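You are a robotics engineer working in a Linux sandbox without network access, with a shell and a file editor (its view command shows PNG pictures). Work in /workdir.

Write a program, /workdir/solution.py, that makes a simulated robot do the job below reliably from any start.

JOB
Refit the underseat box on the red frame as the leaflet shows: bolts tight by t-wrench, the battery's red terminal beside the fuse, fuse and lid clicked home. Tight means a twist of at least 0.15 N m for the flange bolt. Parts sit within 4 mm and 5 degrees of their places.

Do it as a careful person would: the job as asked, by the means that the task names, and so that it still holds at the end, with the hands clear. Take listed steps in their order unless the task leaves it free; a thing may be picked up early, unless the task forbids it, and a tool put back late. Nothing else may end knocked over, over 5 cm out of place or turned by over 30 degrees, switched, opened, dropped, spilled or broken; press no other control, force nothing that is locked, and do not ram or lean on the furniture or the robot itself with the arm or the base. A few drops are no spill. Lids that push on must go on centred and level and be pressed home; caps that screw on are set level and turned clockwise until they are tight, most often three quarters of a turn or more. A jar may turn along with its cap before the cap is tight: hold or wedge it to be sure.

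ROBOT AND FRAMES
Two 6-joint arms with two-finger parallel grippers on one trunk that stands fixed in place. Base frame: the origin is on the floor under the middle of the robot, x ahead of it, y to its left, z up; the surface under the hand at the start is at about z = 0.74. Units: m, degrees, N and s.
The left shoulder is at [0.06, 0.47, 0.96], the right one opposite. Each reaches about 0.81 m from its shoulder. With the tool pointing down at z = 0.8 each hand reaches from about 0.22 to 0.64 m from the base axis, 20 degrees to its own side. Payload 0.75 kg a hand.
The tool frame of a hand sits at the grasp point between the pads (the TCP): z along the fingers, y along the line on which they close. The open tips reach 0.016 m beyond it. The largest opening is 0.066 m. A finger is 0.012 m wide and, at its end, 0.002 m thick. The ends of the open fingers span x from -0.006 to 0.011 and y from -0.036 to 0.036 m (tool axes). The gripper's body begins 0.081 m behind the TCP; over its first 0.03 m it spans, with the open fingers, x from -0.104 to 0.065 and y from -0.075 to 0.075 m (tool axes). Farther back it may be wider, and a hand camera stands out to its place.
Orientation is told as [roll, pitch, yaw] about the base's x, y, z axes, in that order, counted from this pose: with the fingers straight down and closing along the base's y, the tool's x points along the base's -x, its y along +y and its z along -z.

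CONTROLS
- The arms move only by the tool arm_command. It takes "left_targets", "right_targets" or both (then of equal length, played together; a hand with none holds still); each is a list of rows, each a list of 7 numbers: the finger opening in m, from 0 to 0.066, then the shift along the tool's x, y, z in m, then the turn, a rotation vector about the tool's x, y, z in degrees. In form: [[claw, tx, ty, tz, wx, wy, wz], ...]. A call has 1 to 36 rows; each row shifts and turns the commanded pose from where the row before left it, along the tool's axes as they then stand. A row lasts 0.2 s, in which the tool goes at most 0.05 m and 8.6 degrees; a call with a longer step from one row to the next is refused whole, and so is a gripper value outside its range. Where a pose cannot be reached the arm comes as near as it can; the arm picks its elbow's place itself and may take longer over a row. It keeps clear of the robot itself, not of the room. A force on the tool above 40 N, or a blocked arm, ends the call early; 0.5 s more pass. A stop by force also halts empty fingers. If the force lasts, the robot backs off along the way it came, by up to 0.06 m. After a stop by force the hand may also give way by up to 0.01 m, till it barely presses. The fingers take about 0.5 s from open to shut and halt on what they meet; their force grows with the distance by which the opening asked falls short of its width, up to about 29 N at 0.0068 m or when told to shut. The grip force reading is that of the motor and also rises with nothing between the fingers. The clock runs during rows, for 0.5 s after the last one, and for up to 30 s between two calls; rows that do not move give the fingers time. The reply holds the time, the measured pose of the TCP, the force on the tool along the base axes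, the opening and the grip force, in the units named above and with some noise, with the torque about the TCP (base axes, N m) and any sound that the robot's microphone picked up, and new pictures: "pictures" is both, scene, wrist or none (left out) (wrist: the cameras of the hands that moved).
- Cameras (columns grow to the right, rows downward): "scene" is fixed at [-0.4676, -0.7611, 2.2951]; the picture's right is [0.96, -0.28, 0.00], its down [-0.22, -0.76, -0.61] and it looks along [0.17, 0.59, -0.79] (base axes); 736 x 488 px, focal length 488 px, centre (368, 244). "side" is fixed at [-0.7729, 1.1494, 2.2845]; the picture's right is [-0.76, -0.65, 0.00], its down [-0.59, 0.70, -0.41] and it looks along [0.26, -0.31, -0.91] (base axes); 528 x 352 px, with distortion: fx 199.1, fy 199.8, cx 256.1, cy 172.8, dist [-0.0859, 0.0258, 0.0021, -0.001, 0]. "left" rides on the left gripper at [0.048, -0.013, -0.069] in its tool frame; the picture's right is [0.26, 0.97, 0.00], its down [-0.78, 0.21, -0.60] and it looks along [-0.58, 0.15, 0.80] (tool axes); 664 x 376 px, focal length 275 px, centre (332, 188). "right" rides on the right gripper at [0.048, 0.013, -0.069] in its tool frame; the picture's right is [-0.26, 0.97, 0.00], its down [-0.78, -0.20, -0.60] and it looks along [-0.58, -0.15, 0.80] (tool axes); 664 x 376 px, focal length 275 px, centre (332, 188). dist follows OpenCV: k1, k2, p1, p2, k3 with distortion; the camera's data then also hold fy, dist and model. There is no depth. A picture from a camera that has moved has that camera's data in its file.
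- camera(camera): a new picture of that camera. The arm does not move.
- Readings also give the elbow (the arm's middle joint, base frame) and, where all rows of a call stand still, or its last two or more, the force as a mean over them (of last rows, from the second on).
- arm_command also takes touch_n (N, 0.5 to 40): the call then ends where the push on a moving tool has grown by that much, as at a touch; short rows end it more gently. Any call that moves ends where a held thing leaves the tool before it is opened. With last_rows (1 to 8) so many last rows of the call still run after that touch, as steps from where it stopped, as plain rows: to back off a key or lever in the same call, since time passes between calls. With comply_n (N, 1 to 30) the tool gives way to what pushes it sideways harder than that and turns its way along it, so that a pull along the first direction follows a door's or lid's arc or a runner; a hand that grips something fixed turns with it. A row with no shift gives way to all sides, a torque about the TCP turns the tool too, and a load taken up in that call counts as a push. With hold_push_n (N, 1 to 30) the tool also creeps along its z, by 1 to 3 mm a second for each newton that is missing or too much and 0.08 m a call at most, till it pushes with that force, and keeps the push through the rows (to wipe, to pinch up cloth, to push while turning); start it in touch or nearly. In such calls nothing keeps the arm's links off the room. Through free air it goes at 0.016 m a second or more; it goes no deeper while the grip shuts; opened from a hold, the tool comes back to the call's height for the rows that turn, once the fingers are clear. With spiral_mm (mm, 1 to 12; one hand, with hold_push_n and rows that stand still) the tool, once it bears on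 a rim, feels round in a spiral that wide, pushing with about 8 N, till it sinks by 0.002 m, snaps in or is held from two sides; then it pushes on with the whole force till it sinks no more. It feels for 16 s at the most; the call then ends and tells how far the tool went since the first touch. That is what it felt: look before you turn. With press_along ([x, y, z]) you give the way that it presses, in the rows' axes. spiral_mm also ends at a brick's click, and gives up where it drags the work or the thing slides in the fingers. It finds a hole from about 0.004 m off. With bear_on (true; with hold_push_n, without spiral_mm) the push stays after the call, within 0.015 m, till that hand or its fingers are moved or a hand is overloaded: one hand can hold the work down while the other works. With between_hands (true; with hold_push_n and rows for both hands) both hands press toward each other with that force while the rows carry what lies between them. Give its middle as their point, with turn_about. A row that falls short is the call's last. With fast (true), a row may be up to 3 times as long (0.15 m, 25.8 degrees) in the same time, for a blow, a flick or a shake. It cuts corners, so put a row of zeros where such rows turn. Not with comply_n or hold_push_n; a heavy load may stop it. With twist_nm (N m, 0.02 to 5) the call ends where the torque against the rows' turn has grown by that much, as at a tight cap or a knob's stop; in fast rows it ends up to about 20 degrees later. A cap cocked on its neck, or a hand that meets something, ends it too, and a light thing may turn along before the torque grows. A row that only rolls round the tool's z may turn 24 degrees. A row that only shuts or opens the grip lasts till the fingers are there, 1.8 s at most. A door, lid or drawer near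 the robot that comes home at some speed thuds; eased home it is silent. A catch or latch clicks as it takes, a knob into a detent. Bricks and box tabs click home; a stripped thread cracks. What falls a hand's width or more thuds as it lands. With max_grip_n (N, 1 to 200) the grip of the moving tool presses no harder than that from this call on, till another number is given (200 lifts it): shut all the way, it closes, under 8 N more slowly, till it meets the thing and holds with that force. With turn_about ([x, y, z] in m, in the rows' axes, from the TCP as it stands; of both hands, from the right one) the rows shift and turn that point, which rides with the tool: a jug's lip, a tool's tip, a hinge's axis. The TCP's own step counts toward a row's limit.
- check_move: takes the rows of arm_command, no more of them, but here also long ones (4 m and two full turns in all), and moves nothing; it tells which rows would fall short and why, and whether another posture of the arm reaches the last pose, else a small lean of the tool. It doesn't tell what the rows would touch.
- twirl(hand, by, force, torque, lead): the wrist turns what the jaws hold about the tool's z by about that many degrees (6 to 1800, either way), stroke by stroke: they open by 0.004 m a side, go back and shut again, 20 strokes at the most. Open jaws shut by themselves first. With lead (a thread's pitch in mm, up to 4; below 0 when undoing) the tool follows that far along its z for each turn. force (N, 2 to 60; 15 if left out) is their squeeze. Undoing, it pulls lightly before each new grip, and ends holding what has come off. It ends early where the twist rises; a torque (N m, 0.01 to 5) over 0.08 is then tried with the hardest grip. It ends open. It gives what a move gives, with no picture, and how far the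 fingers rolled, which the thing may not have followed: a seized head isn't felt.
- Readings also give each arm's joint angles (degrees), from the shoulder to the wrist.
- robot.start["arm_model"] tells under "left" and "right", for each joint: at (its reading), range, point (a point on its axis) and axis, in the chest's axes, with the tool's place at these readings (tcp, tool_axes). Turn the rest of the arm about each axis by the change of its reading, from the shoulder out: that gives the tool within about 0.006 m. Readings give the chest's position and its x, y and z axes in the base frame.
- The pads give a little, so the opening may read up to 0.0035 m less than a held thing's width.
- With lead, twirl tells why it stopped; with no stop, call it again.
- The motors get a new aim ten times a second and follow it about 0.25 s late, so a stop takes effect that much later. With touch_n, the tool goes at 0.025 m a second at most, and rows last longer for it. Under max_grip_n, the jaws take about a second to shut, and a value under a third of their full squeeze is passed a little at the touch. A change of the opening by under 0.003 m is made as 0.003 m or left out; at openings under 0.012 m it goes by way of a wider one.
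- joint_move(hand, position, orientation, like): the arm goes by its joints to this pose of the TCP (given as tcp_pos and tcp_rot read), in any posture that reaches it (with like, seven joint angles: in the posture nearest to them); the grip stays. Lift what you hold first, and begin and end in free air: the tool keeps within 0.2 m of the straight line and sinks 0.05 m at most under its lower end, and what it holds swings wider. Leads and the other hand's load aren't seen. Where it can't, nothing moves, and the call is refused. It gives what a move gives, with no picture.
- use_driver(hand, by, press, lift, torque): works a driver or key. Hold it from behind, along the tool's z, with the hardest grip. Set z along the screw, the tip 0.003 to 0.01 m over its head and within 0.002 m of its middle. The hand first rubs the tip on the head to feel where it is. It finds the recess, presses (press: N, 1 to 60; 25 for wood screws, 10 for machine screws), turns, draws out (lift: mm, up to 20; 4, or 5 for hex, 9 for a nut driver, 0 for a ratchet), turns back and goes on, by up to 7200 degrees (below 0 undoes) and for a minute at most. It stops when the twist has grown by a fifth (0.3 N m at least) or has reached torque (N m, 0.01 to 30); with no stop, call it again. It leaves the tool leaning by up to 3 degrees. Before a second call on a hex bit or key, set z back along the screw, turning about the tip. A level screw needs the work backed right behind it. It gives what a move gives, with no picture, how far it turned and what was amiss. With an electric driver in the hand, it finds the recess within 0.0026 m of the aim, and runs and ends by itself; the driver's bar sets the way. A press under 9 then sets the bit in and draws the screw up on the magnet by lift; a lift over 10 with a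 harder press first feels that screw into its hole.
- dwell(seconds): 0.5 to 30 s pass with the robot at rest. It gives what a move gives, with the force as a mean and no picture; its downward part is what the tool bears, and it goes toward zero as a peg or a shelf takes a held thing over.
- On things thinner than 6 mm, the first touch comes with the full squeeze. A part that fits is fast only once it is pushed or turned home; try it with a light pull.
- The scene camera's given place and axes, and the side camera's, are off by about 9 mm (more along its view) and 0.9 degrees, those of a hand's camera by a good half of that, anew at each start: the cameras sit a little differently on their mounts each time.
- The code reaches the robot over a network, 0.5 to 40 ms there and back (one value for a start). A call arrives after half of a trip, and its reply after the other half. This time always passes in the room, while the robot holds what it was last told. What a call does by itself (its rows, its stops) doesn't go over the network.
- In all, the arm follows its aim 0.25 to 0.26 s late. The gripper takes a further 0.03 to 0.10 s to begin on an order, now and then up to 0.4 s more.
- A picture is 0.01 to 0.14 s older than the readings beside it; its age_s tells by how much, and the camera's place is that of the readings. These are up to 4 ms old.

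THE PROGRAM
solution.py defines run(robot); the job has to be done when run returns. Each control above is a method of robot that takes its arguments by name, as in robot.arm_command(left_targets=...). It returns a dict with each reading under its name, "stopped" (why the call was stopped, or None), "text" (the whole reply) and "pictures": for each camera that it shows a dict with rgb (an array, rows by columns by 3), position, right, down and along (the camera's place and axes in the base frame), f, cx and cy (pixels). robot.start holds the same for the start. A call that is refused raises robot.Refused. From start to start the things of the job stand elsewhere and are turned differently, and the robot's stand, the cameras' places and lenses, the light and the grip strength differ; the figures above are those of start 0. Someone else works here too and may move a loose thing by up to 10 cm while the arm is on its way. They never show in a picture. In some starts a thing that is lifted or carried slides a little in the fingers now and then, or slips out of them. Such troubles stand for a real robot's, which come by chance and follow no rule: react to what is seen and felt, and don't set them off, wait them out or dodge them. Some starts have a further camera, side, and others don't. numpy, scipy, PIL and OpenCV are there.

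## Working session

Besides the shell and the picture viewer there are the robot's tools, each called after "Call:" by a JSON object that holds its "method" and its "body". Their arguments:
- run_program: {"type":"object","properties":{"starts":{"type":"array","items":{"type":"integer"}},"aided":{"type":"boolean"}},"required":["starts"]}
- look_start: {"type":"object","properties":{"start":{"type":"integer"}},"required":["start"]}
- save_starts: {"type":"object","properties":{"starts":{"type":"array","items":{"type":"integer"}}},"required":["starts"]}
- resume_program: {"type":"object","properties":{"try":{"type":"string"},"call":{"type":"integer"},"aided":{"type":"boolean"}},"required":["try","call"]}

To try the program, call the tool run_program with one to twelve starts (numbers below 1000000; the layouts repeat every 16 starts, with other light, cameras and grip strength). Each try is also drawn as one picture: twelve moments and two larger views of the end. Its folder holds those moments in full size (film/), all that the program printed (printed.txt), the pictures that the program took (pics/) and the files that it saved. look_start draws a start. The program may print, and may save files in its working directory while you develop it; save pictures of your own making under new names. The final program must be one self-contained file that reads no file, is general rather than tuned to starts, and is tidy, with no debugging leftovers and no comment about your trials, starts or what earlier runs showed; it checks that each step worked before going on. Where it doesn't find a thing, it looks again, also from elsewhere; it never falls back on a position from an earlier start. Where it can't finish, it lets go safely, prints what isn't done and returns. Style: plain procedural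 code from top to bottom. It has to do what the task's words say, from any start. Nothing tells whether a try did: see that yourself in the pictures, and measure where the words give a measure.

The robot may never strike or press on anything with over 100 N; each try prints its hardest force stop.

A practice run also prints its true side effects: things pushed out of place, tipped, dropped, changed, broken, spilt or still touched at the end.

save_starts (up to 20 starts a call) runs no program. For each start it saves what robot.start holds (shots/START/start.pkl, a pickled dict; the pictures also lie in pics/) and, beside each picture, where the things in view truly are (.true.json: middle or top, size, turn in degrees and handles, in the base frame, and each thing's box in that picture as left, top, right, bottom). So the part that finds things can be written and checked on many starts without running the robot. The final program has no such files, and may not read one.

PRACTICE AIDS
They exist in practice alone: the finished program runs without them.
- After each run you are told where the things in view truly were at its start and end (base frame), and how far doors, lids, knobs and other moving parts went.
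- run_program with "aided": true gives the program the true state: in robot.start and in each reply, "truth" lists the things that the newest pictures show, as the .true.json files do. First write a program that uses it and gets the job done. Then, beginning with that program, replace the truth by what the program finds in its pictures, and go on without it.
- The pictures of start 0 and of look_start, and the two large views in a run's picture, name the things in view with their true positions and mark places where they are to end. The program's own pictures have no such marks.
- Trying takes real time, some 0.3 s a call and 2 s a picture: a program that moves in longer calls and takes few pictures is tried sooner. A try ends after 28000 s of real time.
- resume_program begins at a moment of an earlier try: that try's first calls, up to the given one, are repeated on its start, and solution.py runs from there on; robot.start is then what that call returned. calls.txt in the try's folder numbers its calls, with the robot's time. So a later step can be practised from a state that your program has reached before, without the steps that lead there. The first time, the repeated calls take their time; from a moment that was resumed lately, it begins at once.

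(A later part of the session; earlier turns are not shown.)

```bash
cd /workdir; cat src/p9a.py src/p9b.py; cat dev/dbg.py dev/stop.py dev/mk.sh dev/short.py
```

```text
# --------------------------------------------------------------- the wrench

SHAFT = 0.113, 0.0047                      # the height of the grip on the shaft, and the shaft's tool z in it
BAR = 0.1595, 0.022                        # the same for the grip along the bar
TWIST = 0.28                               # N m; a bolt is tight from 0.15 on
UNLADEN = 'wrench', 'load', 'other arm'    # left out when the room round the wrench is judged


def beside(W, azimuth, height, depth):
    """The pose of a level tool that points along an azimuth and has the wrench at W between its fingers."""
    return W @ tool_on(pointing(azimuth - bearing(W[:3, 0]), 90), Z * height, np.array([PAD[0], 0, depth]))


def over(h, point, azimuth):
    """The tool's pose that holds the wrench upright on a point while it points along an azimuth."""
    T = inv(ARM[h]['inside'])
    return pose(rz(azimuth - bearing(T[:3, 2])), point) @ T


def sweep(h, point):
    """The lowest and the highest azimuth between which a hand can swing round the wrench on a point."""
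    spans = [[]]
    for azimuth in bearing(point - SHOULDER[h]) + np.arange(-87, 88, 3):
        qs = [posture(h, beside(shift(point), azimuth, *where), 4) for where in (SHAFT, BAR)]
        if all(q is not None and q[4] < -12 and clearance(h, q, 0.066, UNLADEN) > 0.004 for q in qs):
            spans[-1].append(azimuth)
        else:
            spans.append([])
    span = max(spans, key=len)
    if len(span) < 22:
        raise Failed('the %s hand has no room to turn the wrench' % h)
    return span[0], span[-1]


def swing(h, point, azimuth, gap=None, **options):
    """Turn the tool about the upright line through a point until it points along an azimuth."""
    T = goal(h)
    by = wrap(azimuth - bearing(T[:3, 2]))
    qs = trace(h, ARM[h]['q'], [about(point, rz(turn)) @ T for turn in np.linspace(0, by, int(abs(by) / 6) + 2)[1:]])
    if qs is None:
        raise Failed('the %s hand cannot swing the wrench' % h)
    return follow(h, qs, gap, **options)


def see_wrench(views, W, spread, solids=(), slid=0):
    """The wrench's pose near W. It may have slid down by `slid` mm, and its bar may be turned any way
    unless `spread` leaves no doubt of that."""
    def evidence(W, drops, blur):
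        changes, stem = -np.outer(drops, [*W[:3, 2], 0, 0, 0]), block(W, (-6.5, 6.5), (-6.5, 6.5), (0, 154))
        return sum((scores - 0.05) * weight for scores, weight in (
            edge_scores(views, STEM, W, changes, blur, solids), edge_scores(views, HANDLE, W, changes, blur, [stem, *solids])))

    W = refine(views, STEM, W, np.multiply(spread, [1, 1, 0, 1, 1, 0]), (3, 2, 1), solids)[0]
    yaws, drops = np.arange(-90, 90, 4) if spread[5] else [0], np.arange(-3, slid + 4, 1.5)
    table = np.float32([evidence(W @ pose(rz(yaw)), drops, 2) for yaw in yaws])
    table -= np.add.outer(0.05 * np.abs(yaws), 0.15 * np.abs(drops))
    fits = [refine(views, WRENCH, W @ pose(rz(yaws[i]), -drops[j] * MM * Z), np.multiply(spread, 0.7), (2, 1, 1, 0, 0), solids)
            for i, j in peaks(table - table.min() + 1, 5)[:4]]
    W, score = max(fits, key=lambda fit: evidence(fit[0], [0], 0)[0] - 0.05 * angle(fit[0], W) - 150 * apart(fit[0], W))
    print('   wrench', desc(W), round(score, 2), NOW['is']('wrench', W))  # DBG
    if score < 0.18:
        raise Failed('the wrench is not seen')
    return W


def check_wrench(h, turn=0):
    """See with both hands' cameras how the wrench sits in one of them: it may have slid or swung."""
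    if not 0.004 < opening(h) < 0.012:
        raise Failed('the wrench is not in the hand')
    other, T, swings = snap(OTHER[h]), here(h), np.arange(-40, 41, 2)
    views = [snap(h), dict(other, camera=NOW['watch'] @ other['camera'])]
    fingers, pads = finger_solids(T, opening(h)), at(T, [PAD[0], 0, SHAFT[1]])
    scores = edge_scores(views, STEM, held(h), np.outer(swings, [0, 0, 0, *T[:3, 1]]), 2, fingers, pads)[0]
    W = about(pads, rot(T[:3, 1], swings[np.argmax(scores - 0.002 * np.abs(swings))])) @ held(h)
    slack = (BAR[0] - at(inv(W), pads)[2]) / MM
    carry(h, 'wrench', inv(T) @ see_wrench(views, W, [1.5, 1.5, 2, 1.5, 1.5, turn], fingers, slack))


def watch_bar(h):
    """Have the other hand look down on the wrench in a hand."""
    NOW['watch'] = np.eye(4)
    if look(at(held(h), 0.13 * Z), 0.25, 1, (), (25, 62), OTHER[h]):
        check_wrench(h, 4)
    park(OTHER[h])


def watch_socket(h, point, name):
    """Have the other hand watch the socket near a point. The thing there shows by how much its camera is off."""
    views = look(point + 0.04 * Z, 0.17, 1, (), (50, 90), OTHER[h])
    if not views:
        raise Failed('the %s hand cannot watch the wrench' % OTHER[h])
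    P, score = refine(views, kind(name)['model'], PLACE[name], [0.8, 0.8, 0.8, 0, 0, 1], (1, 1, 0, 0, 0))
    print('   watch', ((P - PLACE[name])[:3, 3] * 1000).round(1), round(score, 2), [np.linalg.norm(v['camera'][:3, 3] - point).round(3) for v in views])  # DBG
    NOW['watch'] = shift((PLACE[name] - P)[:3, 3] * (score > 0.15))
    check_wrench(h)


def grasp_shaft(h):
    """Shut the fingers, which are round the shaft, on the wrench."""
    if not 0.004 < grip(h, 0) < 0.012:
        raise Failed('the fingers missed the wrench')
    I = inv(here(h)) @ PLACE['wrench']
    shaft = at(I, at(inv(I), PAD) * Z)
    carry(h, 'wrench', shift(-shaft[1] * Y) @ about(shaft, rz(wrap(180 - bearing(I[:3, 2])))) @ I)


def reach_wrench(h, azimuth, height=SHAFT[0]):
    """Come to the upright wrench from the side, and take it by its shaft."""
    T = beside(PLACE['wrench'], azimuth, height, SHAFT[1])
    travel(h, solve(h, T @ up(-0.06), posture(h, T), 1.5), 0.066)
    put('wrench', see_wrench([snap(h)], PLACE['wrench'], [1, 1, 0.5, 0.5, 0.5, 0]))
    T = beside(PLACE['wrench'], azimuth, height, SHAFT[1])
    line(h, T, 0.026, step=0.008)
    learn(h)
    settle(h, T, tolerance=0.001, lever=0.05, tries=4)
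    grasp_shaft(h)


def leave_wrench(h):
    """Open the fingers and back away from the upright wrench."""
    put('wrench', held(h))
    hold(h)
    follow(h, [joints(h)], 0.026)
    line(h, goal(h) @ up(-0.06), step=0.01)


def best_azimuth(h, point):
    """The azimuth from which a hand best comes to the wrench on a point and lifts it, in sight of the other."""
    def cost(azimuth):
        T = beside(shift(point), azimuth, *SHAFT)
        q = posture(h, T, 6)
        way = None if q is None else trace(h, q, [T @ up(-0.03), T @ up(-0.06), T @ up(-0.03), up(0.04) @ T, up(0.1) @ T])
        room = least_room(h, way, 0.066, UNLADEN)
        turned = abs(azimuth - radial) + 0.3 * SIDE[h] * azimuth
        return turned - 5000 * min(room, 0.02) + 3 * max(0, 30 - abs(0 if q is None else q[4]))

    radial = bearing(point - SHOULDER[h])
    return min(radial + np.arange(-100, 101, 10), key=cost)


def get_wrench(h):
    """Have the wrench in a hand: from where it stands, and by way of the other hand if that is nearer to it."""
    if all(ARM[g]['thing'] != 'wrench' for g in HANDS):
        views = look(middle('wrench'), 0.22, 3, ('wrench',), (20, 70))
        put('wrench', see_wrench(views, PLACE['wrench'], [1.5, 1.5, 1, 1, 1, 4]))
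        point = PLACE['wrench'][:3, 3]
        if apart(PLACE['stand'], PLACE['wrench']) < 0.02:
            put('stand', refine(views, STAND, PLACE['stand'], [1.5, 1.5, 0.5, 0, 0, 1], solids=WORLD['wrench'])[0])
            print('   stand', desc(PLACE['stand']))  # DBG
        g = 'left' if point[1] > 0 else 'right'
        reach_wrench(g, best_azimuth(g, point))
        line(g, up(0.1) @ goal(g), step=0.008)
    g = OTHER[h]
    if ARM[g]['thing'] == 'wrench':
        point = np.array([0.36, 0, PLACE['box'][2, 3] + 0.18])
        travel(g, posture(g, over(g, point, -65 * SIDE[g])))
        watch_bar(g)
        put('wrench', held(g))
        reach_wrench(h, -65 * SIDE[h], min(at(inv(ARM[g]['inside']), PAD)[2] - 0.032, SHAFT[0]))
        leave_wrench(g)
        del WORLD['wrench']
        park(g)


def engage(h, name, azimuth):
    """Set the socket on the head of a bolt, flats to flats, with the hand within 30 degrees of an azimuth."""
    point = at(PLACE[name], 0.0015 * Z)
    go_above(h, over(h, point, azimuth), 0.075)
    watch_bar(h)
    W = over(h, point, azimuth) @ ARM[h]['inside']
    W = W @ pose(rz(wrap(bearing(PLACE[name][:3, 0]) - bearing(W[:3, 0]), 60)))
    line(h, up(0.03) @ W @ inv(ARM[h]['inside']), step=0.01)
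    watch_socket(h, point, name)
    enter(h, W, 0.0075, 0.008, 0.0013, 0.03, check_wrench, (11, -11, 23, -23))
    put('wrench', pose(rz(bearing(held(h)[:3, 0])), point))
    hold(h)
    follow(h, [joints(h)], 0.026)
    park(OTHER[h])
    line(h, beside(PLACE['wrench'], bearing(goal(h)[:3, 2]), *SHAFT))
    see_bar(h, name)


def see_bar(h, name, azimuth=None):
    """Open the hand wide and note how the wrench and the bolt under it are turned, if need be as also seen
    from another azimuth. Gives the bar's bearing."""
    grip(h, 0.066)
    views = [snap(h)]
    if azimuth is not None:
        swing(h, PLACE['wrench'][:3, 3], azimuth)
        views.append(snap(h))
    yaw = bearing(see_wrench(views, PLACE['wrench'], [1, 1, 1, 1, 1, 3])[:3, 0])
    put('wrench', pose(rz(yaw), PLACE['wrench'][:3, 3]))
    put(name, pose(rz(yaw + 5), PLACE[name][:3, 3]))
    return yaw


def clockwise(before, after):
    """How far the bar has been turned between two of its bearings."""
    return (before - after + 25) % 180 - 25


def run_down(h, name, low, high):
    """Spin the wrench by its shaft, stroke by stroke, until it slips in the fingers."""
    point = PLACE['wrench'][:3, 3]
    for stroke in range(int(3000 / (high - low))):
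        before = bearing(PLACE['wrench'][:3, 0])
        swing(h, point, high, 0.026)
        learn(h)
        grip(h, 0)
        swing(h, point, low)
        gap = opening(h)  # DBG
        short = clockwise(before, see_bar(h, name)) < 0.75 * (high - low)
        print('   stroke', stroke, round(clockwise(before, bearing(PLACE['wrench'][:3, 0]))), round(high - low), gap)  # DBG
        if short and clockwise(before, see_bar(h, name, low + 50)) < 0.75 * (high - low):
            return
    raise Failed('the bolt does not seat')


def pull_bar(h, name, azimuth, low):
    """Take the wrench along its bar and turn it toward `low`. Tells if the twist came to be enough, and how
    far the wrench has turned."""
    point = PLACE['wrench'][:3, 3]
    T = beside(PLACE['wrench'], azimuth, *BAR)
    swing(h, point, azimuth, 0.066)
    line(h, up(SHAFT[0] - BAR[0]) @ T)
    line(h, T, step=0.01)
    learn(h)
    settle(h, T, tolerance=0.001, lever=0.05, tries=3)
    if not 0.006 < grip(h, 0) < 0.012:
        raise Failed('the fingers missed the bar')
    ran = swing(h, point, low, twist_nm=TWIST)
    print('   pulled', ran, round(azimuth - bearing(here(h)[:3, 2])), round(azimuth - low), opening(h), NOW['read'][h + '_ft_torque'])  # DBG
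    follow(h, [joints(h)], 0.066)
    line(h, beside(PLACE['wrench'], bearing(goal(h)[:3, 2]), SHAFT[0], BAR[1]), step=0.01)
    line(h, beside(PLACE['wrench'], bearing(goal(h)[:3, 2]), *SHAFT))
    return not ran, clockwise(azimuth, see_bar(h, name, azimuth + 5))


def lift_wrench(h, azimuth):
    """Take the wrench by its shaft and lift it off the bolt."""
    swing(h, PLACE['wrench'][:3, 3], azimuth, 0.026)
    learn(h)
    settle(h, beside(PLACE['wrench'], azimuth, *SHAFT), tolerance=0.001, lever=0.05, tries=3)
    grasp_shaft(h)
    line(h, up(0.075) @ goal(h), step=0.005)


def tighten(n):
    """Run the n-th bolt down with the wrench, and tighten it by the bar."""
    name = BOLTS[n]
    h = 'left' if PLACE[name][1, 3] > PLACE['box'][1, 3] else 'right'
    get_wrench(h)
    place = PLACE[name][:2, 3]
    seated = np.r_[place, hole('box', n, COLLAR_TOP)[2]]
    low, high = sweep(h, seated)
    centre = (low + high) / 2
    print('   sweep', low, high)  # DBG
    engage(h, name, centre)
    stops, turned = 0, 0
    for attempt in range(10):
        if not attempt or turned > 70:
            run_down(h, name, max(low, centre - 57), min(high, centre + 57))
            turned = 0
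        put('wrench', pose(PLACE['wrench'][:3, :3], seated + 0.0015 * Z))
        put(name, pose(PLACE[name][:3, :3], seated))
        azimuth = low + (bearing(PLACE['wrench'][:3, 0]) - low) % 180
        if not low + 40 < azimuth < high:
            turn = -60 if azimuth - 60 > low + 40 and azimuth - 60 < high else 60
            lift_wrench(h, centre - turn / 2)
            engage(h, name, centre + turn / 2)
            continue
        stopped, more = pull_bar(h, name, azimuth, max(low, azimuth - 55))
        stops, turned = stops + stopped, turned + more
        print('   tight?', stops, round(turned))  # DBG
        if stopped and (turned > 20 or stops > 1):
            return lift_wrench(h, centre)
    raise Failed('the %s does not get tight' % name)


def return_wrench():
    h = 'left' if PLACE['stand'][1, 3] > 0 else 'right'
    get_wrench(h)
    point = at(PLACE['stand'], STAND_FLOOR * MM * Z)
    azimuth = best_azimuth(h, point)
    go_above(h, over(h, point, azimuth), 0.115)
    watch_bar(h)
    line(h, up(0.07) @ over(h, point, azimuth), step=0.01)
    watch_socket(h, point + 0.05 * Z, 'stand')
    W = over(h, point, azimuth) @ ARM[h]['inside']
    T = enter(h, W, (STAND_TOP - STAND_FLOOR) * MM, 0.008, 0.0016, 0.1, check_wrench)
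    line(h, up(0.001) @ T, step=0.006)
    print('   in stand', desc(inv(W) @ held(h)), NOW['spy'](h))  # DBG
    leave_wrench(h)
    if see_wrench([snap(h)], W, [1, 1, 2, 1.5, 1.5, 3])[2, 3] > point[2] + 0.01:
        raise Failed('the wrench does not stand in its stand')


# ------------------------------------------------------------------ the job

def set_down(h):
    """Lower the held thing straight down onto whatever is under it, and let go."""
    name = ARM[h]['thing']
    points = np.r_[at(held(h), kind(name).get('body', outline(name))), at(here(h), hand_points(opening(h)))]
    drop = next(z for z in np.arange(0, 1, 0.002) if distances(points - z * Z).min() < 0.001)
    line(h, up(-drop) @ here(h), step=0.005)
    put(name, held(h))
    let_go(h, min(opening(h) + 0.012, 0.066), 0.03)


def recover():
    """After a mishap: put down what is held, or note where it was lost, and get the hands clear."""
    for name in ('unseen', 'astray'):
        WORLD.pop(name, None)
    for h in HANDS:
        name = ARM[h]['thing']
        if name and opening(h) < 0.0015:
            PLACE[name] = up(NOW['table'] - held(h)[2, 3]) @ held(h)
            hold(h)
        elif name and name != 'wrench':
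            try:
                places = rest_places(name, held(h)[:3, 3])
                put_down(h, (places + [where_taken(h)])[ways_on(h, [], places, 0).argmin()])
            except Failed:
                if ARM[h]['thing']:
                    set_down(h)
        if not ARM[h]['thing']:
            grip(h, min(opening(h) + 0.012, 0.066))
            park(h)


STEPS = [('finding the things', explore, ()), ('the box on the frame', fit_box, ()),
         ('lining up the box', line_up_box, ()),
         *[('starting %s' % name, start_bolt, (n,)) for n, name in enumerate(BOLTS)],
         *[('tightening %s' % name, tighten, (n,)) for n, name in enumerate(BOLTS)],
         ('the wrench back in its stand', return_wrench, ()),
         ('the battery', fit_battery, ()), ('the fuse', fit_fuse, ()), ('the lid', fit_lid, ())]


def do(step, arguments):
    """Do a step, trying again after a mishap; tells if it got done."""
    for attempt in range(5):
        NOW['chance'] = attempt
        try:
            if attempt:
                recover()
            step(*arguments)
            return True
        except (Failed, NOW['robot'].Refused) as trouble:
            print('Trouble:', trouble)
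    return False


def run(robot):
    begin(robot)
    left = list(STEPS)
    while left and do(*left[0][1:]):
        left.pop(0)
    do(recover, ())
    print('Not done: ' + ', '.join(what for what, _, _ in left) if left else 'Done.')
import pickle,time,traceback
np.set_printoptions(suppress=True,linewidth=200,precision=3)
import builtins
_DBG=open('debug.txt','w',buffering=1)
def print(*a,**k):
    builtins.print(*a,file=_DBG)
    if a and str(a[0]).startswith(('Not done','Done','RESULT')): builtins.print(*[str(x)[:600] for x in a])
    if a and a[0]=='Trouble:': TROUBLES.append(str(a[1])[:70])
TROUBLES=[];LOG=[];EXTRA=[];PICS=[];SEEN=set()
_call,_snap=call,snap
def call(control,**kw):
    r=_call(control,**kw)
    if 'truth' in r: NOW['truth']=r['truth']
    for l in r['text'].split('\n'):
        k=l.split(':')[0]
        if not any(s in k for s in('_tcp','_force','_torque','_gap','_joint','_elbow','chest','allow a turn','mean force','age_s','camera','picture','taken','stops so far')) and k!='t' and l.strip(): print('   [%d %s] %s'%(BASE[0]+len(LOG)+1,control,l[:300]))
    LOG.append((control,kw,{k:v for k,v in r.items() if k not in('pictures',)}))
    return r
def snap(h):
    v=_snap(h);v['call']=len(LOG);v['truth']=NOW.get('truth');v['t']=NOW['read']['t'];v['other']=joints(OTHER[h]);PICS.append({k:x for k,x in v.items() if k not in('rgb','free')});return v
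def dump():
    pickle.dump(dict(log=LOG,pics=PICS,arm=ARM,world=WORLD,place=PLACE,extra=EXTRA,now={k:v for k,v in NOW.items() if k not in('robot','is','spy')}),open('log.pkl','wb'))
def desc(T): return '%s tilt %.1f az %.1f yaw %.1f'%((T[:3,3]*1000).round(1),slant(T[:3,2]),bearing(T[:3,2]),bearing(T[:3,0]))
def show(tag,h):
    r=NOW['read'];print('[%d]'%len(LOG),tag,'t',r['t'],'pad',(at(here(h),PAD)*1000).round(1),'miss',((at(here(h),PAD)-at(goal(h),PAD))*1000).round(1),'dq',(joints(h)-ARM[h]['q']).round(1),'F',r[h+'_wrist_force'],'M',r[h+'_ft_torque'],'gap',r[h+'_finger_gap'],r[h+'_finger_force'])
def tell(*names):
    for t in NOW.get('truth') or []:
        if any(n in t['name'] for n in names): print('   truth',t['name'],t['centre'],t['yaw'],t['tilt'],{k:v for k,v in t.items() if k not in('name','centre','yaw','tilt','size','box','foot_top_z')})
_settle=settle
def settle(h,T,point=PAD,*a,**k):
    n=len(LOG);r=_settle(h,T,point,*a,**k)
    print('   settle',r,len(LOG)-n,((at(here(h),point)-at(T,point))*1000).round(1),rvec((here(h)@inv(T))[:3,:3]).round(1));return r
NAMES={'box':'underseat box','battery':'slim battery','lid':'battery lid','fuse':'fuse block','bolt':'flange bolt','wrench':'short t-wrench'}
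def truly(name,P):
    "nearest true thing of that kind in the recent pictures"
    n=name.split()[0];m=KIND[n]['model']['points'];c=at(P,(m.min(0)+m.max(0))/2)
    for v in PICS[::-1][:12]:
        L=[(np.linalg.norm(c-t['centre']),i,t) for i,t in enumerate(v['truth'] or []) if t['name']==NAMES[n]]
        if L and min(L)[0]<0.03:
            t=min(L)[2];return '| TRUE off %s yaw %.0f tilt %.0f'%(((c-t['centre'])*1000).round(1),t['yaw'],t['tilt'])
    return '| none'
def spy(h):
    if 'truth' not in NOW: return ''
    snap(h);return truly(ARM[h]['thing'],held(h))
NOW['is']=truly;NOW['spy']=spy
import glob,os
BASE=[0];STOP=[99];TRIES=[9]
_do=do
def state(): return dict(arm=ARM,world=WORLD,place=PLACE,fitted=FITTED,threads={n:(p,[{k:v[k] for k in('hand','q')} for v in V]) for n,(p,V) in THREADS.items()},now={k:v for k,v in NOW.items() if k not in('robot','is','spy')},random=RANDOM.bit_generator.state)
def do(step,arguments):
    k=next((i for i,s in enumerate(STEPS) if s[1:]==(step,arguments)),-1)
    if k>=0:
        call('dwell',seconds=0.5)
        pickle.dump(dict(state(),k=k,calls=BASE[0]+len(LOG)),open('ck_%02d.pkl'%k,'wb'))
    print('== step',k,STEPS[k][0] if k>=0 else 'end','call',BASE[0]+len(LOG),'t',NOW['read']['t'],'cpu %.0f'%time.process_time(),'pics',len(PICS),time.strftime('%H:%M:%S'))
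    if k>=STOP[0]: return False
    def traced(*a):
        try: step(*a)
        except Failed: print(''.join(traceback.format_exc().splitlines(True)[3::2][:0]),[f.name for f in traceback.extract_tb(sys.exc_info()[2])]);raise
    n=[0]
    def limited(*a):
        n[0]+=1
        if n[0]>TRIES[0] and k>=0: raise KeyboardInterrupt
        traced(*a)
    try: return _do(limited,arguments)
    except KeyboardInterrupt: return False
import sys
_run,_begin=run,begin
def resume(robot):
    for f in sorted(glob.glob('/workdir/runs/*/ck_*.pkl'),key=os.path.getmtime)[::-1]:
        D=pickle.load(open(f,'rb'));r=D['now']['read']
        if abs(r['t']-robot.start['t'])<0.35 and np.abs(np.subtract(r['left_tcp_pos'],robot.start['left_tcp_pos'])).max()<0.002:
            ARM.update(D['arm']);WORLD.update(D['world']);PLACE.update(D['place']);FITTED.update(D['fitted']);THREADS.update(D.get('threads',{}));NOW.update(D['now']);RANDOM.bit_generator.state=D['random']
            NOW.update(robot=robot,read=robot.start);cv2.setNumThreads(1);BASE[0]=D['calls'];print('resumed',f);return D['k']
    raise RuntimeError('no checkpoint at %s'%robot.start['t'])
def run(robot):
    try:
        if robot.start['t']==0: return _run(robot)
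        left=STEPS[resume(robot):]
        while left and do(*left[0][1:]): left.pop(0)
        do(recover,())
        print('Not done: '+left[0][0] if left else 'Done.')
    except BaseException: print(traceback.format_exc());raise
    finally:
        print('RESULT t',NOW['read']['t'],'cpu %.0f'%time.process_time(),'calls',len(LOG),'pics',len(PICS),'troubles',TROUBLES);dump()
STOP[0]=99;TRIES[0]=3
#!/bin/bash
# usage: mk.sh [dev modules...]  -> solution.py = src/p*.py + dev modules
cd /workdir; f=""; for a in "$@"; do f="$f dev/$a.py"; done; cat src/p*.py $f > solution.py; python -c "import ast;ast.parse(open('solution.py').read())"
STEPS[2:12]=[]
```

```bash
cd /workdir; grep -v "settle" runs/060_start1/debug.txt | cut -c1-200 | head -70; echo ....; grep -n -i "trouble\|== step\|RESULT" runs/060_start1/debug.txt | cut -c1-200
```

```text
== step 0 finding the things call 3 t 2.5 cpu 1 pics 0 08:48:04
   found frame [ 545.8 -100.2  739.2] tilt 0.1 az -92.4 yaw -90.0 0.4
   found box [ 560.8 -474.9  737.9] tilt 0.3 az -47.5 yaw -4.8 0.48
   found battery [625.6 153.6 739. ] tilt 0.0 az 87.3 yaw 73.8 0.42
   found lid [590.  307.1 739.3] tilt 0.1 az 16.5 yaw -93.8 0.45
   found rack [435.7 244.5 740. ] tilt 0.0 az -102.4 yaw 0.0 0.46
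   found wrench [446.9 390.1 747.2] tilt 0.2 az 32.2 yaw 0.1 0.42
   speck fuse [474. 201. 751.] [469.7 217.8 753.9] tilt 96.8 az -69.4 yaw 119.8 0.28 | TRUE off [ 3.6  0.  -1.1] yaw 7 tilt 96
   speck fuse [ 483. -480.  758.] [ 479.7 -469.3  776.5] tilt 172.7 az 168.4 yaw 175.0 0.34 | none
   speck fuse [ 434. -515.  757.] [ 429.9 -507.2  757.7] tilt 102.2 az -3.2 yaw 178.3 0.27 | none
   speck fuse [ 449. -533.  757.] [ 424.1 -529.4  752.6] tilt 85.9 az -2.5 yaw 88.1 0.31 | none
   speck fuse [ 291. -599.  751.] [ 301.6 -597.3  773.6] tilt 179.2 az 20.6 yaw -179.6 0.22 | none
   speck fuse [ 291. -552.  751.] [ 301.8 -571.5  749.7] tilt 90.2 az 88.9 yaw 178.9 0.2 | none
   speck fuse [ 293. -606.  758.] [ 301.5 -596.8  773.7] tilt 178.9 az -47.1 yaw 179.5 0.21 | none
   speck fuse [ 291. -610.  751.] [ 301.8 -639.6  749.5] tilt 88.5 az 89.4 yaw 179.4 0.26 | none
   speck fuse [ 293. -559.  758.] [ 301.9 -571.4  749.6] tilt 90.3 az 89.1 yaw 179.1 0.2 | none
   speck fuse [ 483. -430.  757.] [ 490.4 -408.5  752.9] tilt 88.9 az -94.4 yaw -4.6 0.34 | none
   speck fuse [ 369. -558.  757.] [ 378.3 -582.   750. ] tilt 87.9 az 87.9 yaw 178.0 0.22 | none
   speck bolt 1 [342. 218. 749.] [340.8 216.2 747.3] tilt 102.5 az -153.2 yaw -44.2 0.62 | TRUE off [0.2 0.4 0.4] yaw 139 tilt 106
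   speck bolt 1 [334. 215. 749.] [340.8 215.9 747.2] tilt 101.8 az -155.0 yaw -45.4 0.61 | TRUE off [0.3 0.1 0.3] yaw 139 tilt 106
   speck bolt 1 [369. 153. 749.] [374.7 156.6 747.3] tilt 104.1 az -146.3 yaw -33.3 0.6 | TRUE off [0.1 0.9 0.4] yaw 147 tilt 106
   speck bolt 1 [356. 324. 749.] [354.  322.3 746.9] tilt 104.7 az 77.2 yaw -169.1 0.6 | TRUE off [-0.1 -0.2  0. ] yaw 143 tilt 106
   speck bolt 1 [412. 342. 749.] [414.2 349.3 754.8] tilt 100.1 az -92.2 yaw 94.5 0.26 | none
   speck bolt 1 [354. 315. 749.] [354.  322.2 746.9] tilt 104.8 az 79.3 yaw -167.0 0.6 | TRUE off [-0.1 -0.2  0. ] yaw 143 tilt 106
   speck bolt 1 [462. 144. 749.] [458.1 146.8 748.5] tilt 174.5 az 3.7 yaw -143.1 0 | none
   speck bolt 1 [466. 183. 749.] [474.  184.  754.4] tilt 96.6 az -70.0 yaw 103.7 -0.07 | none
   speck bolt 1 [394. 194. 749.] [394.3 194.6 748.5] tilt 179.5 az 38.6 yaw -103.6 0.67 | TRUE off [ 0.3 -0.4 -0. ] yaw -175 tilt 180
 ['traced', 'explore']
Trouble: the fuse or a bolt was not found
   found frame [544.  -99.5 740.3] tilt 0.2 az -143.1 yaw -89.8 0.39
   found box [ 559.7 -473.7  739.7] tilt 0.1 az 7.7 yaw -4.5 0.49
   found battery [623.5 154.7 739.9] tilt 0.1 az -159.5 yaw 73.9 0.45
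   found lid [587.6 308.1 740.4] tilt 0.1 az 118.5 yaw -94.2 0.43
   found rack [433.1 245.1 739.9] tilt 0.1 az -14.8 yaw 0.1 0.46
   found wrench [443.5 390.8 748.3] tilt 0.1 az -166.3 yaw 0.0 0.39
   speck fuse [570. 298. 751.] [569.2 282.  749.7] tilt 87.0 az 86.0 yaw 82.6 0.36 | none
   speck fuse [ 436. -508.  758.] [ 438.7 -514.6  743.9] tilt 0.5 az -33.4 yaw 82.8 0.31 | none
   speck fuse [ 415. -499.  757.] [ 416.6 -501.6  778.1] tilt 171.7 az 161.9 yaw 174.8 0.41 | none
   speck fuse [ 435. -520.  758.] [ 432.6 -514.   743.6] tilt 0.9 az -40.9 yaw 83.3 0.33 | none
   speck fuse [442. 285. 751.] [414. 274. 755.] tilt 86.9 az -0.1 yaw -0.4 0 | none
   speck fuse [441. 287. 758.] [413. 276. 755.] tilt 87.0 az 0.0 yaw 0.5 0 | none
   speck fuse [569. 277. 751.] [594.2 269.8 757.6] tilt 100.9 az 177.9 yaw -17.3 0.26 | none
   speck fuse [427. 284. 751.] [399. 273. 768.] tilt 87.1 az 0.0 yaw -0.7 0.0 | none
   speck fuse [ 478. -492.  757.] [ 482.5 -499.8  751.5] tilt 84.9 az 86.5 yaw 55.9 0.37 | none
   speck fuse [ 483. -487.  758.] [ 482.6 -498.5  750.2] tilt 74.0 az 88.5 yaw 77.8 0.35 | none
   speck bolt 1 [339. 218. 749.] [338.1 216.3 746.6] tilt 104.9 az -155.4 yaw -43.6 0.61 | TRUE off [-2.4  0.5 -0.3] yaw 139 tilt 106
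   speck bolt 1 [374. 157. 749.] [372.4 156.1 746.5] tilt 105.5 az -150.1 yaw -34.1 0.57 | TRUE off [-2.1  0.3 -0.4] yaw 147 tilt 106
   speck bolt 1 [366. 153. 749.] [372.4 156.1 746.5] tilt 105.1 az -150.3 yaw -34.8 0.57 | TRUE off [-2.2  0.3 -0.4] yaw 147 tilt 106
   speck bolt 1 [352. 324. 749.] [351.2 322.  747.3] tilt 105.0 az 79.1 yaw -167.3 0.58 | TRUE off [-2.9 -0.5  0.4] yaw 143 tilt 106
   speck bolt 1 [465. 222. 749.] [475.7 225.3 746.6] tilt 65.4 az 140.4 yaw 172.2 0.3 | none
   speck bolt 1 [410. 342. 749.] [404.6 338.2 754.3] tilt 62.7 az -110.3 yaw -80.5 0.28 | none
   speck bolt 1 [351. 315. 749.] [351.2 322.  747.3] tilt 105.5 az 79.8 yaw -165.8 0.58 | TRUE off [-2.8 -0.5  0.4] yaw 143 tilt 106
   speck bolt 1 [ 651. -482.  749.] [ 641.3 -473.   751.2] tilt 92.0 az 86.6 yaw -55.0 0.26 | none
   speck bolt 1 [393. 194. 749.] [392.  195.2 748.8] tilt 178.6 az -126.8 yaw -54.2 0.7 | TRUE off [-1.9  0.2  0.3] yaw -175 tilt 180
== step 1 the box on the frame call 226 t 535.8 cpu 192 pics 104 08:59:22
   ring [ 0.  -0.1 -0.7] 0.29
   ring [-1.3  0.1  0.1] 0.34
   see box [ 559.3 -473.9  739.1] tilt 0.1 az -59.9 yaw -4.6 0.56 | none
   pre box right [ 568.1 -575.3  836.4] tilt 175.4 az 80.5 yaw 169.8 [1.5 0.7 0.1] 0.54 | none
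   hold box [ -1.2  -8.5 -11.2] tilt 6.6 az 93.7 yaw 1.0 0.4 0.0038 tilt 7 | none
   hold box [ 0.2 -1.3 -2.7] tilt 1.7 az 126.7 yaw 0.5 0.34 0.0038 tilt 1 | none
   box at 0.135 [ -0.8   0.5 132.8] tilt 0.1 az 51.6 yaw 0.0 strain 11.12325462036719
   hold box [-2.3  1.2  1.7] tilt 0.9 az -60.5 yaw 1.0 0.32 0.0038 tilt 1 | TRUE off [ 2.8  3.3 25.1] yaw -91 tilt 1
   box at 0.122 [ -0.5  -0.1 125. ] tilt 0.3 az -37.3 yaw 0.2 strain 11.134282166600793
   hold box [-2.1  2.5  2.1] tilt 1.4 az -67.7 yaw 0.7 0.28 0.0038 tilt 2 | TRUE off [ 0.   3.4 29.7] yaw -91 tilt 1
   box at 0.075 [-10.6  -0.2  91. ] tilt 1.5 az -46.2 yaw 1.3 strain 11.275138062229392
   box at 0.03 [-0.8 -0.5 25.4] tilt 0.2 az 119.3 yaw 0.5 strain 11.40529353453302
   box [543.5 -98.2 753.4] tilt 0.5 az -13.2 yaw -89.4 0.53 | none
== step 2 lining up the box call 282 t 635.7 cpu 200 pics 120 09:00:09
   ring [-0.3  0.4 -0.5] 0.45
....
1:== step 0 finding the things call 3 t 2.5 cpu 1 pics 0 08:48:04
29:Trouble: the fuse or a bolt was not found
55:== step 1 the box on the frame call 226 t 535.8 cpu 192 pics 104 08:59:22
75:== step 2 lining up the box call 282 t 635.7 cpu 200 pics 120 09:00:09
86:== step 3 starting bolt 1 call 328 t 719.9 cpu 201 pics 135 09:00:43
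105:== step 4 starting bolt 2 call 396 t 844.8 cpu 214 pics 154 09:01:55
124:== step 5 starting bolt 3 call 462 t 975.9 cpu 228 pics 173 09:03:03
142:== step 6 starting bolt 4 call 524 t 1111.2 cpu 244 pics 190 09:04:07
161:== step 7 tightening bolt 1 call 587 t 1238.3 cpu 260 pics 209 09:05:08
218:== step 8 tightening bolt 2 call 748 t 1580.7 cpu 266 pics 244 09:07:43
279:== step 9 tightening bolt 3 call 932 t 1951.2 cpu 273 pics 285 09:10:44
334:== step 10 tightening bolt 4 call 1087 t 2285.6 cpu 278 pics 319 09:13:35
385:== step 11 the wrench back in its stand call 1222 t 2590.0 cpu 283 pics 349 09:16:09
396:== step 12 the battery call 1265 t 2664.3 cpu 285 pics 362 09:16:51
413:Trouble: the left shoulder cannot lift its load
423:Trouble: the left shoulder cannot lift its load
436:== step 13 the fuse call 1386 t 2926.9 cpu 300 pics 392 09:18:39
475:Trouble: the fuse was not found
515:Trouble: the fuse was not found
547:Trouble: the fuse was not found
548:== step -1 end call 1983 t 4309.0 cpu 591 pics 675 09:31:11
550:RESULT t 4310.8 cpu 591 calls 1985 pics 675 troubles ['the fuse or a bolt was not found', 'the left shoulder cannot lift its load', 'the left shoulder cannot lift its load', 'the fuse was not foun
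```

```bash
cd /workdir; grep -v "speck" runs/060_start5/debug.txt | cut -c1-260 | head -90
```

```text
== step 0 finding the things call 3 t 2.5 cpu 1 pics 0 08:48:05
   found frame [594.9   1.7 740.3] tilt 0.1 az -176.3 yaw -90.0 0.41
   found box [ 513.5 -379.8  739.3] tilt 0.4 az -3.6 yaw -94.0 0.43
   found battery [719.9 259.8 739.6] tilt 0.1 az -138.2 yaw -122.3 0.42
   found lid [651.9 386.5 739.8] tilt 0.1 az 101.4 yaw -92.9 0.43
   found rack [484.8 346.4 740.3] tilt 0.0 az 116.6 yaw 0.0 0.45
   found wrench [495.3 492.  748. ] tilt 0.0 az -92.7 yaw 179.8 0.37
== step 1 the box on the frame call 104 t 227.9 cpu 81 pics 48 08:54:23
   ring [ 0.4  0.7 -0.5] 0.32
   ring [ 0.1 -0.2  0. ] 0.34
   see box [ 512.3 -379.5  739. ] tilt 0.2 az 62.0 yaw -94.0 0.51 | none
   pre box right [ 406.2 -420.3  833.8] tilt 149.9 az 72.7 yaw 82.9 [ 1.1  1.  -0. ] 0.58 | none
   settle True 0 [-0.5 -0.3  0.1] [-0.  -0.1 -0.2]
   settle True 1 [-0.  -0.2  0.1] [-0.1 -0.1 -0.1]
   hold box [ 0.4 -4.3 -7.1] tilt 3.9 az 88.1 yaw 0.3 0.64 0.0034 tilt 4 | none
   hold box [-0.6 -0.2  1.8] tilt 1.2 az -51.7 yaw 0.4 0.67 0.0042 tilt 6 | none
   settle True 1 [-0.8  0.4  0.5] [ 0.1 -0.1  0.1]
   box at 0.135 [ -0.5  -0.7 135.5] tilt 0.1 az -22.2 yaw 0.1 strain 12.304026344014847
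   hold box [-3.3 -5.6 -4.8] tilt 2.6 az 96.2 yaw 2.5 0.61 0.004 tilt 3 | none
   settle False 4 [ 1.9  1.2 -0.9] [-0.8  0.9  0.1]
   box at 0.122 [ -0.5   1.2 121.1] tilt 1.2 az 133.3 yaw 0.1 strain 12.322168906420615
   hold box [ 4.   2.9 -0.9] tilt 0.5 az -75.8 yaw -2.1 0.55 0.004 tilt 1 | TRUE off [13.6  5.5 21.9] yaw -89 tilt 9
   settle True 3 [0.  0.  1.7] [-0.3 -0.1  0.3]
   box at 0.075 [ 0.2  0.1 76.7] tilt 0.3 az -163.0 yaw 0.3 strain 12.308536704430692
   settle False 4 [ 6.8  6.7 41.7] [ 2.8 -2.7 -0.3]
   box at 0.03 [-9.2  9.1 71.8] tilt 3.9 az -43.7 yaw -0.2 strain 12.322638521627692
   [151 arm_command] stopped in row 9 (right hand): the force on the tool passed its limit at 40 N (the readings are from after the stop); the commanded pose is now the measured one
 ['traced', 'fit_box', 'line', 'follow', 'send']
Trouble: the right arm was stopped in row 9 (right hand): the force on the tool passed its limit at 40 N (the readings are from after the stop); the commanded pose is now the measured one
   put down box [ 406.3 -328.4  740. ] tilt 0.0 az 0.0 yaw 0.0
   see box [607.1   8.3 825.8] tilt 4.7 az -134.6 yaw -92.5 0.14 | TRUE off [ 5.8  9.9 -1.7] yaw -91 tilt 14
   found box [601.2  20.9 740. ] tilt 0.2 az 138.1 yaw -85.6 0.11
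   found box [587.7   2.6 740.7] tilt 0.3 az -107.3 yaw -90.3 0.14
 ['traced', 'fit_box', 'fetch', 'locate', 'seek']
Trouble: the box was not found
   found box [572.9 -16.2 741. ] tilt 0.1 az 110.1 yaw -89.2 0.1
   found box [585.4   1.5 739.9] tilt 0.1 az 61.7 yaw -90.0 0.14
 ['traced', 'fit_box', 'fetch', 'locate', 'seek']
Trouble: the box was not found
== step -1 end call 363 t 779.4 cpu 135 pics 155 08:59:24
Not done: the box on the frame, lining up the box, starting bolt 1, starting bolt 2, starting bolt 3, starting bolt 4, tightening bolt 1, tightening bolt 2, tightening bolt 3, tightening bolt 4, the wrench back in its stand, the battery, the fuse, the lid
RESULT t 781.2 cpu 135 calls 365 pics 155 troubles ['the right arm was stopped in row 9 (right hand): the force on the tool', 'the box was not found', 'the box was not found']
```

```bash
cd /workdir; cat dev/off.py; cat dev/sh.py; ls runs/060_start5 runs/060_start5/pics | head -30; cat runs/060_start5/printed.txt | cut -c1-400
```

```text
"offline access to the program's functions"
import pickle,sys,glob,time,json
for _f in sorted(glob.glob('/workdir/src/p*.py')): exec(compile(open(_f).read(),_f,'exec'))
exec(open('/workdir/dev/c0.py').read().split('def cal0')[0])
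np.set_printoptions(precision=4,suppress=True,linewidth=200)
class Dummy:
    def __init__(s,n): s.start=pickle.load(open(f'/workdir/shots/{n}/start.pkl','rb'))
    Refused=RuntimeError
    def joint_move(s,**k): return s.start
def cal0():
    for h in HANDS: ARM[h]['base'],ARM[h]['offsets'],ARM[h]['mount']=[np.array(a) for a in CAL0[h]]
begin(Dummy(0));cal0()
def rundir(run): return glob.glob('/workdir/runs/%03d_*'%int(run))[0] if str(run).isdigit() else '/workdir/runs/'+run
def oldviews(run,calls=None):
    L=pickle.load(open(rundir(run)+'/log.pkl','rb'));V=[]
    for i,(n,kw,e,cmd) in enumerate(L):
        if 't' in e: NOW['read']=e
        for h,p in e.get('pictures',{}).items():
            if h in HANDS and (calls is None or i in calls): V.append(place_view(dict(hand=h,rgb=p['rgb'],q=joints(h),gap=opening(h),call=i)))
    return V
def gam(im,g=0.7): return (255*(im/255)**g).astype(np.uint8)
def overlay(v,model,T,size=300,margin=12,g=0.8,solids=(),col=(0,255,0)):
    P,n,w=seen_edges(v,model,T,solids);al=project(v['camera'],at(T,model['points']))
    c=np.clip((al.min(0)+al.max(0))/2,0,[663,375]);r=min(np.ptp(al,axis=0).max()/2+margin,330);s=size/(2*r)
    M=np.array([[s,0,size/2-s*c[0]],[0,s,size/2-s*c[1]]])
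    im=cv2.warpAffine(gam(v['rgb'],g),M,(size,size),flags=cv2.INTER_CUBIC)
    for p in project(v['camera'],P)*s+M[:,2]: cv2.circle(im,tuple(np.clip(p*4,-9999,9999).round().astype(int).tolist()),4,col,-1,shift=2)
    return im
def sheet(ims,cols=4,sc=1,labels=None,out='/workdir/tmp/a.png'):
    ims=[cv2.resize(np.ascontiguousarray(i),None,fx=sc,fy=sc,interpolation=cv2.INTER_AREA if sc<1 else cv2.INTER_CUBIC) for i in ims]
    h=max(i.shape[0] for i in ims);w=max(i.shape[1] for i in ims)
    M=np.zeros((h*((len(ims)+cols-1)//cols),w*cols,3),np.uint8)
    for j,i in enumerate(ims):
        if i.ndim==2: i=np.dstack([i]*3)
        i=i.copy()
        if labels is not None: cv2.putText(i,str(labels[j]),(3,14),0,0.5,(255,255,0),1)
        M[(j//cols)*h:(j//cols)*h+i.shape[0],(j%cols)*w:(j%cols)*w+i.shape[1]]=i
    cv2.imwrite(out,M[:,:,::-1])
def desc(T): return '%s tilt %.1f az %.1f yaw %.1f'%((T[:3,3]*1000).round(1),slant(T[:3,2]),bearing(T[:3,2]),bearing(T[:3,0]))
def load(run,only=None):
    D=pickle.load(open(rundir(run)+'/log.pkl','rb'));ARM.update(D['arm']);[ARM[h].setdefault('bias',np.zeros(3)) for h in HANDS];WORLD.clear();WORLD.update(D['world']);NOW.update(D['now'])
    PLACE.clear();PLACE.update(D.get('place',{}));TENSORS.clear();NOW['extra']=D.get('extra')
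    F=sorted((f for f in glob.glob(rundir(run)+'/pics/*t.png')),key=lambda f:int(f.split('/')[-1].split('_')[0]))[-len(D['pics']):]
    for i,v in enumerate(D['pics']):
        v['number']=(run,i)
        if 'rgb' not in v and (only is None or only(v)): v['rgb']=cv2.imread(F[i])[:,:,::-1].copy();assert v['hand'] in F[i]
        if 'rgb' in v: v['free']=free_pixels(v['hand'],v['gap'])
    return D['pics'],D['log']
def views0():
    "the 153 calibrated views of start 0 before anything was moved"
    V,R,*_=pickle.load(open('/workdir/tmp/kba_full.pkl','rb'));W=[]
    for v,T in zip(V,R[0]): W.append(dict(hand=v['h'],rgb=v['rgb'],camera=T,gap=v['gap'],free=free_pixels(v['h'],v['gap']),call=len(W)))
    return W
def seeing(V,p,far=0.3,border=40):
    out=[]
    for v in V:
        u=project(v['camera'],p);d=np.linalg.norm(v['camera'][:3,3]-p)
        if d<far and border<u[0]<664-border and border<u[1]<376-border and v['free'][int(u[1]),int(u[0])] and (p-v['camera'][:3,3])@v['camera'][:3,2]>0: out.append((d,len(out),v))
    return [v for _,_,v in sorted(out)]
def fitdims(groups,build,p,spread,steps=(1,0.5,0.25),solids=()):
    "groups: list of [views,T]"
    p=dict(p)
    def sc(p):
        m=build(**p);return np.mean([edge_scores(V,m,T,np.zeros((1,6)),0,solids)[0][0] for V,T in groups])
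    for st in steps:
        for g in groups: g[1]=refine(g[0],build(**p),g[1],spread,(1,0,0,0),solids)[0]
        best=sc(p)
        for k in p:
            for d in(st,-st):
                while True:
                    n=dict(p);n[k]+=d;s=sc(n)
                    if s<=best: break
                    p,best=n,s
        print(p,round(best,4),[desc(g[1]) for g in groups])
    return p
def ortho(v,O,ex,ey,w,h,res):
    W,H=int(w/res),int(h/res);T=v['camera']
    A=np.c_[np.array(ex)*res,np.array(ey)*res,np.array(O)-np.array(ex)*res*(W-1)/2-np.array(ey)*res*(H-1)/2-T[:3,3]]
    return cv2.warpPerspective(v['rgb'],LENS@T[:3,:3].T@A,(W,H),flags=cv2.INTER_CUBIC|cv2.WARP_INVERSE_MAP)
def grid(im,res,step=0.01,c=(0,0),sg=(1,1)):
    im=im.copy();H,W=im.shape[:2]
    us=[[(int(round((k*step-c[ax])*sg[ax]/res+(N-1)/2)),k) for k in range(-200,200)] for ax,N in((0,W),(1,H))]
    for ax,N in((0,W),(1,H)):
        us[ax]=[(u,k) for u,k in us[ax] if 0<=u<N]
        for u,k in us[ax]:
            if k%2==0: cv2.putText(im,str(int(round(k*step*1000))),(u-10,12) if ax==0 else (2,u+4),0,0.35,(0,255,255),1)
    for u,_ in us[0]:
        for w,_ in us[1]: im[w,u]=(0,255,0)
    return im
import builtins
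pr=builtins.print
def quiet():
    builtins.print=lambda *a,**k:None;NOW['is']=lambda *a:'';NOW['spy']=lambda *a:''
from off import *
V,L=load(sys.argv[1])
sel=sys.argv[2] if len(sys.argv)>2 else ':'
if ':' in sel: V=eval('V[%s]'%sel)
elif '-' in sel: a,b=map(int,sel.split('-'));V=[v for v in V if a<=v['call']<=b]
else: V=[v for c in sel.split(',') for v in V if v['call']==int(c)]
cols=int(sys.argv[3]) if len(sys.argv)>3 else 3
sc=float(sys.argv[4]) if len(sys.argv)>4 else 0.75
crop=eval(sys.argv[5]) if len(sys.argv)>5 else (0,664,0,376)
sheet([gam(v['rgb'][crop[2]:crop[3],crop[0]:crop[1]]) for v in V],cols,sc,['%d %s'%(v['call'],v['hand'][0]) for v in V])
runs/060_start5:
calls.txt
ck_00.pkl
ck_01.pkl
debug.txt
film
film.png
log.pkl
pics
printed.txt
solution.py

runs/060_start5/pics:
000_left.json
000_left.png
000_right.json
000_right.png
000_scene.json
000_scene.png
000_side.json
000_side.png
009_left.json
009_left.png
011_left.json
011_left.png
014_left.json
014_left.png
016_left.json
016_left.png
019_left.json
Not done: the box on the frame, lining up the box, starting bolt 1, starting bolt 2, starting bolt 3, starting bolt 4, tightening bolt 1, tightening bolt 2, tightening bolt 3, tightening bolt 4, the wrench back in its stand, the battery, the fuse, the lid
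RESULT t 781.2 cpu 135 calls 365 pics 155 troubles ['the right arm was stopped in row 9 (right hand): the force on the tool', 'the box was not found', 'the box was not found']
```

```bash
cd /workdir; export OMP_NUM_THREADS=1; cd dev; python sh.py 060_start5 115-150 2 1; cd ..; sed -n 112,156p runs/060_start5/calls.txt | cut -c1-150
```

```text
112 246.8 s arm_command
113 246.9 s camera
114 249.4 s arm_command
115 249.4 s camera
116 252.6 s arm_command
117 252.7 s camera
118 255.4 s arm_command
119 255.4 s camera
120 260.2 s arm_command
121 260.2 s camera
122 275.5 s arm_command
123 275.5 s camera
124 277.5 s arm_command
125 279.0 s arm_command
126 280.2 s arm_command
127 281.3 s arm_command
128 283.2 s arm_command
129 283.2 s camera
130 291.5 s arm_command
131 293.2 s arm_command
132 293.2 s camera
133 294.6 s arm_command
134 295.7 s arm_command
135 295.7 s camera
136 297.3 s arm_command
137 298.4 s arm_command
138 299.6 s arm_command
139 300.7 s arm_command
140 301.8 s arm_command
141 301.9 s camera
142 304.8 s arm_command
143 306.0 s arm_command
144 307.3 s arm_command
145 308.7 s arm_command
146 311.7 s arm_command
147 312.8 s arm_command
148 313.9 s arm_command
149 315.1 s arm_command
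150 316.2 s arm_command
151 318.4 s arm_command
152 319.1 s joint_move
153 320.1 s arm_command
154 323.3 s arm_command
155 324.4 s arm_command
156 326.1 s arm_command
```

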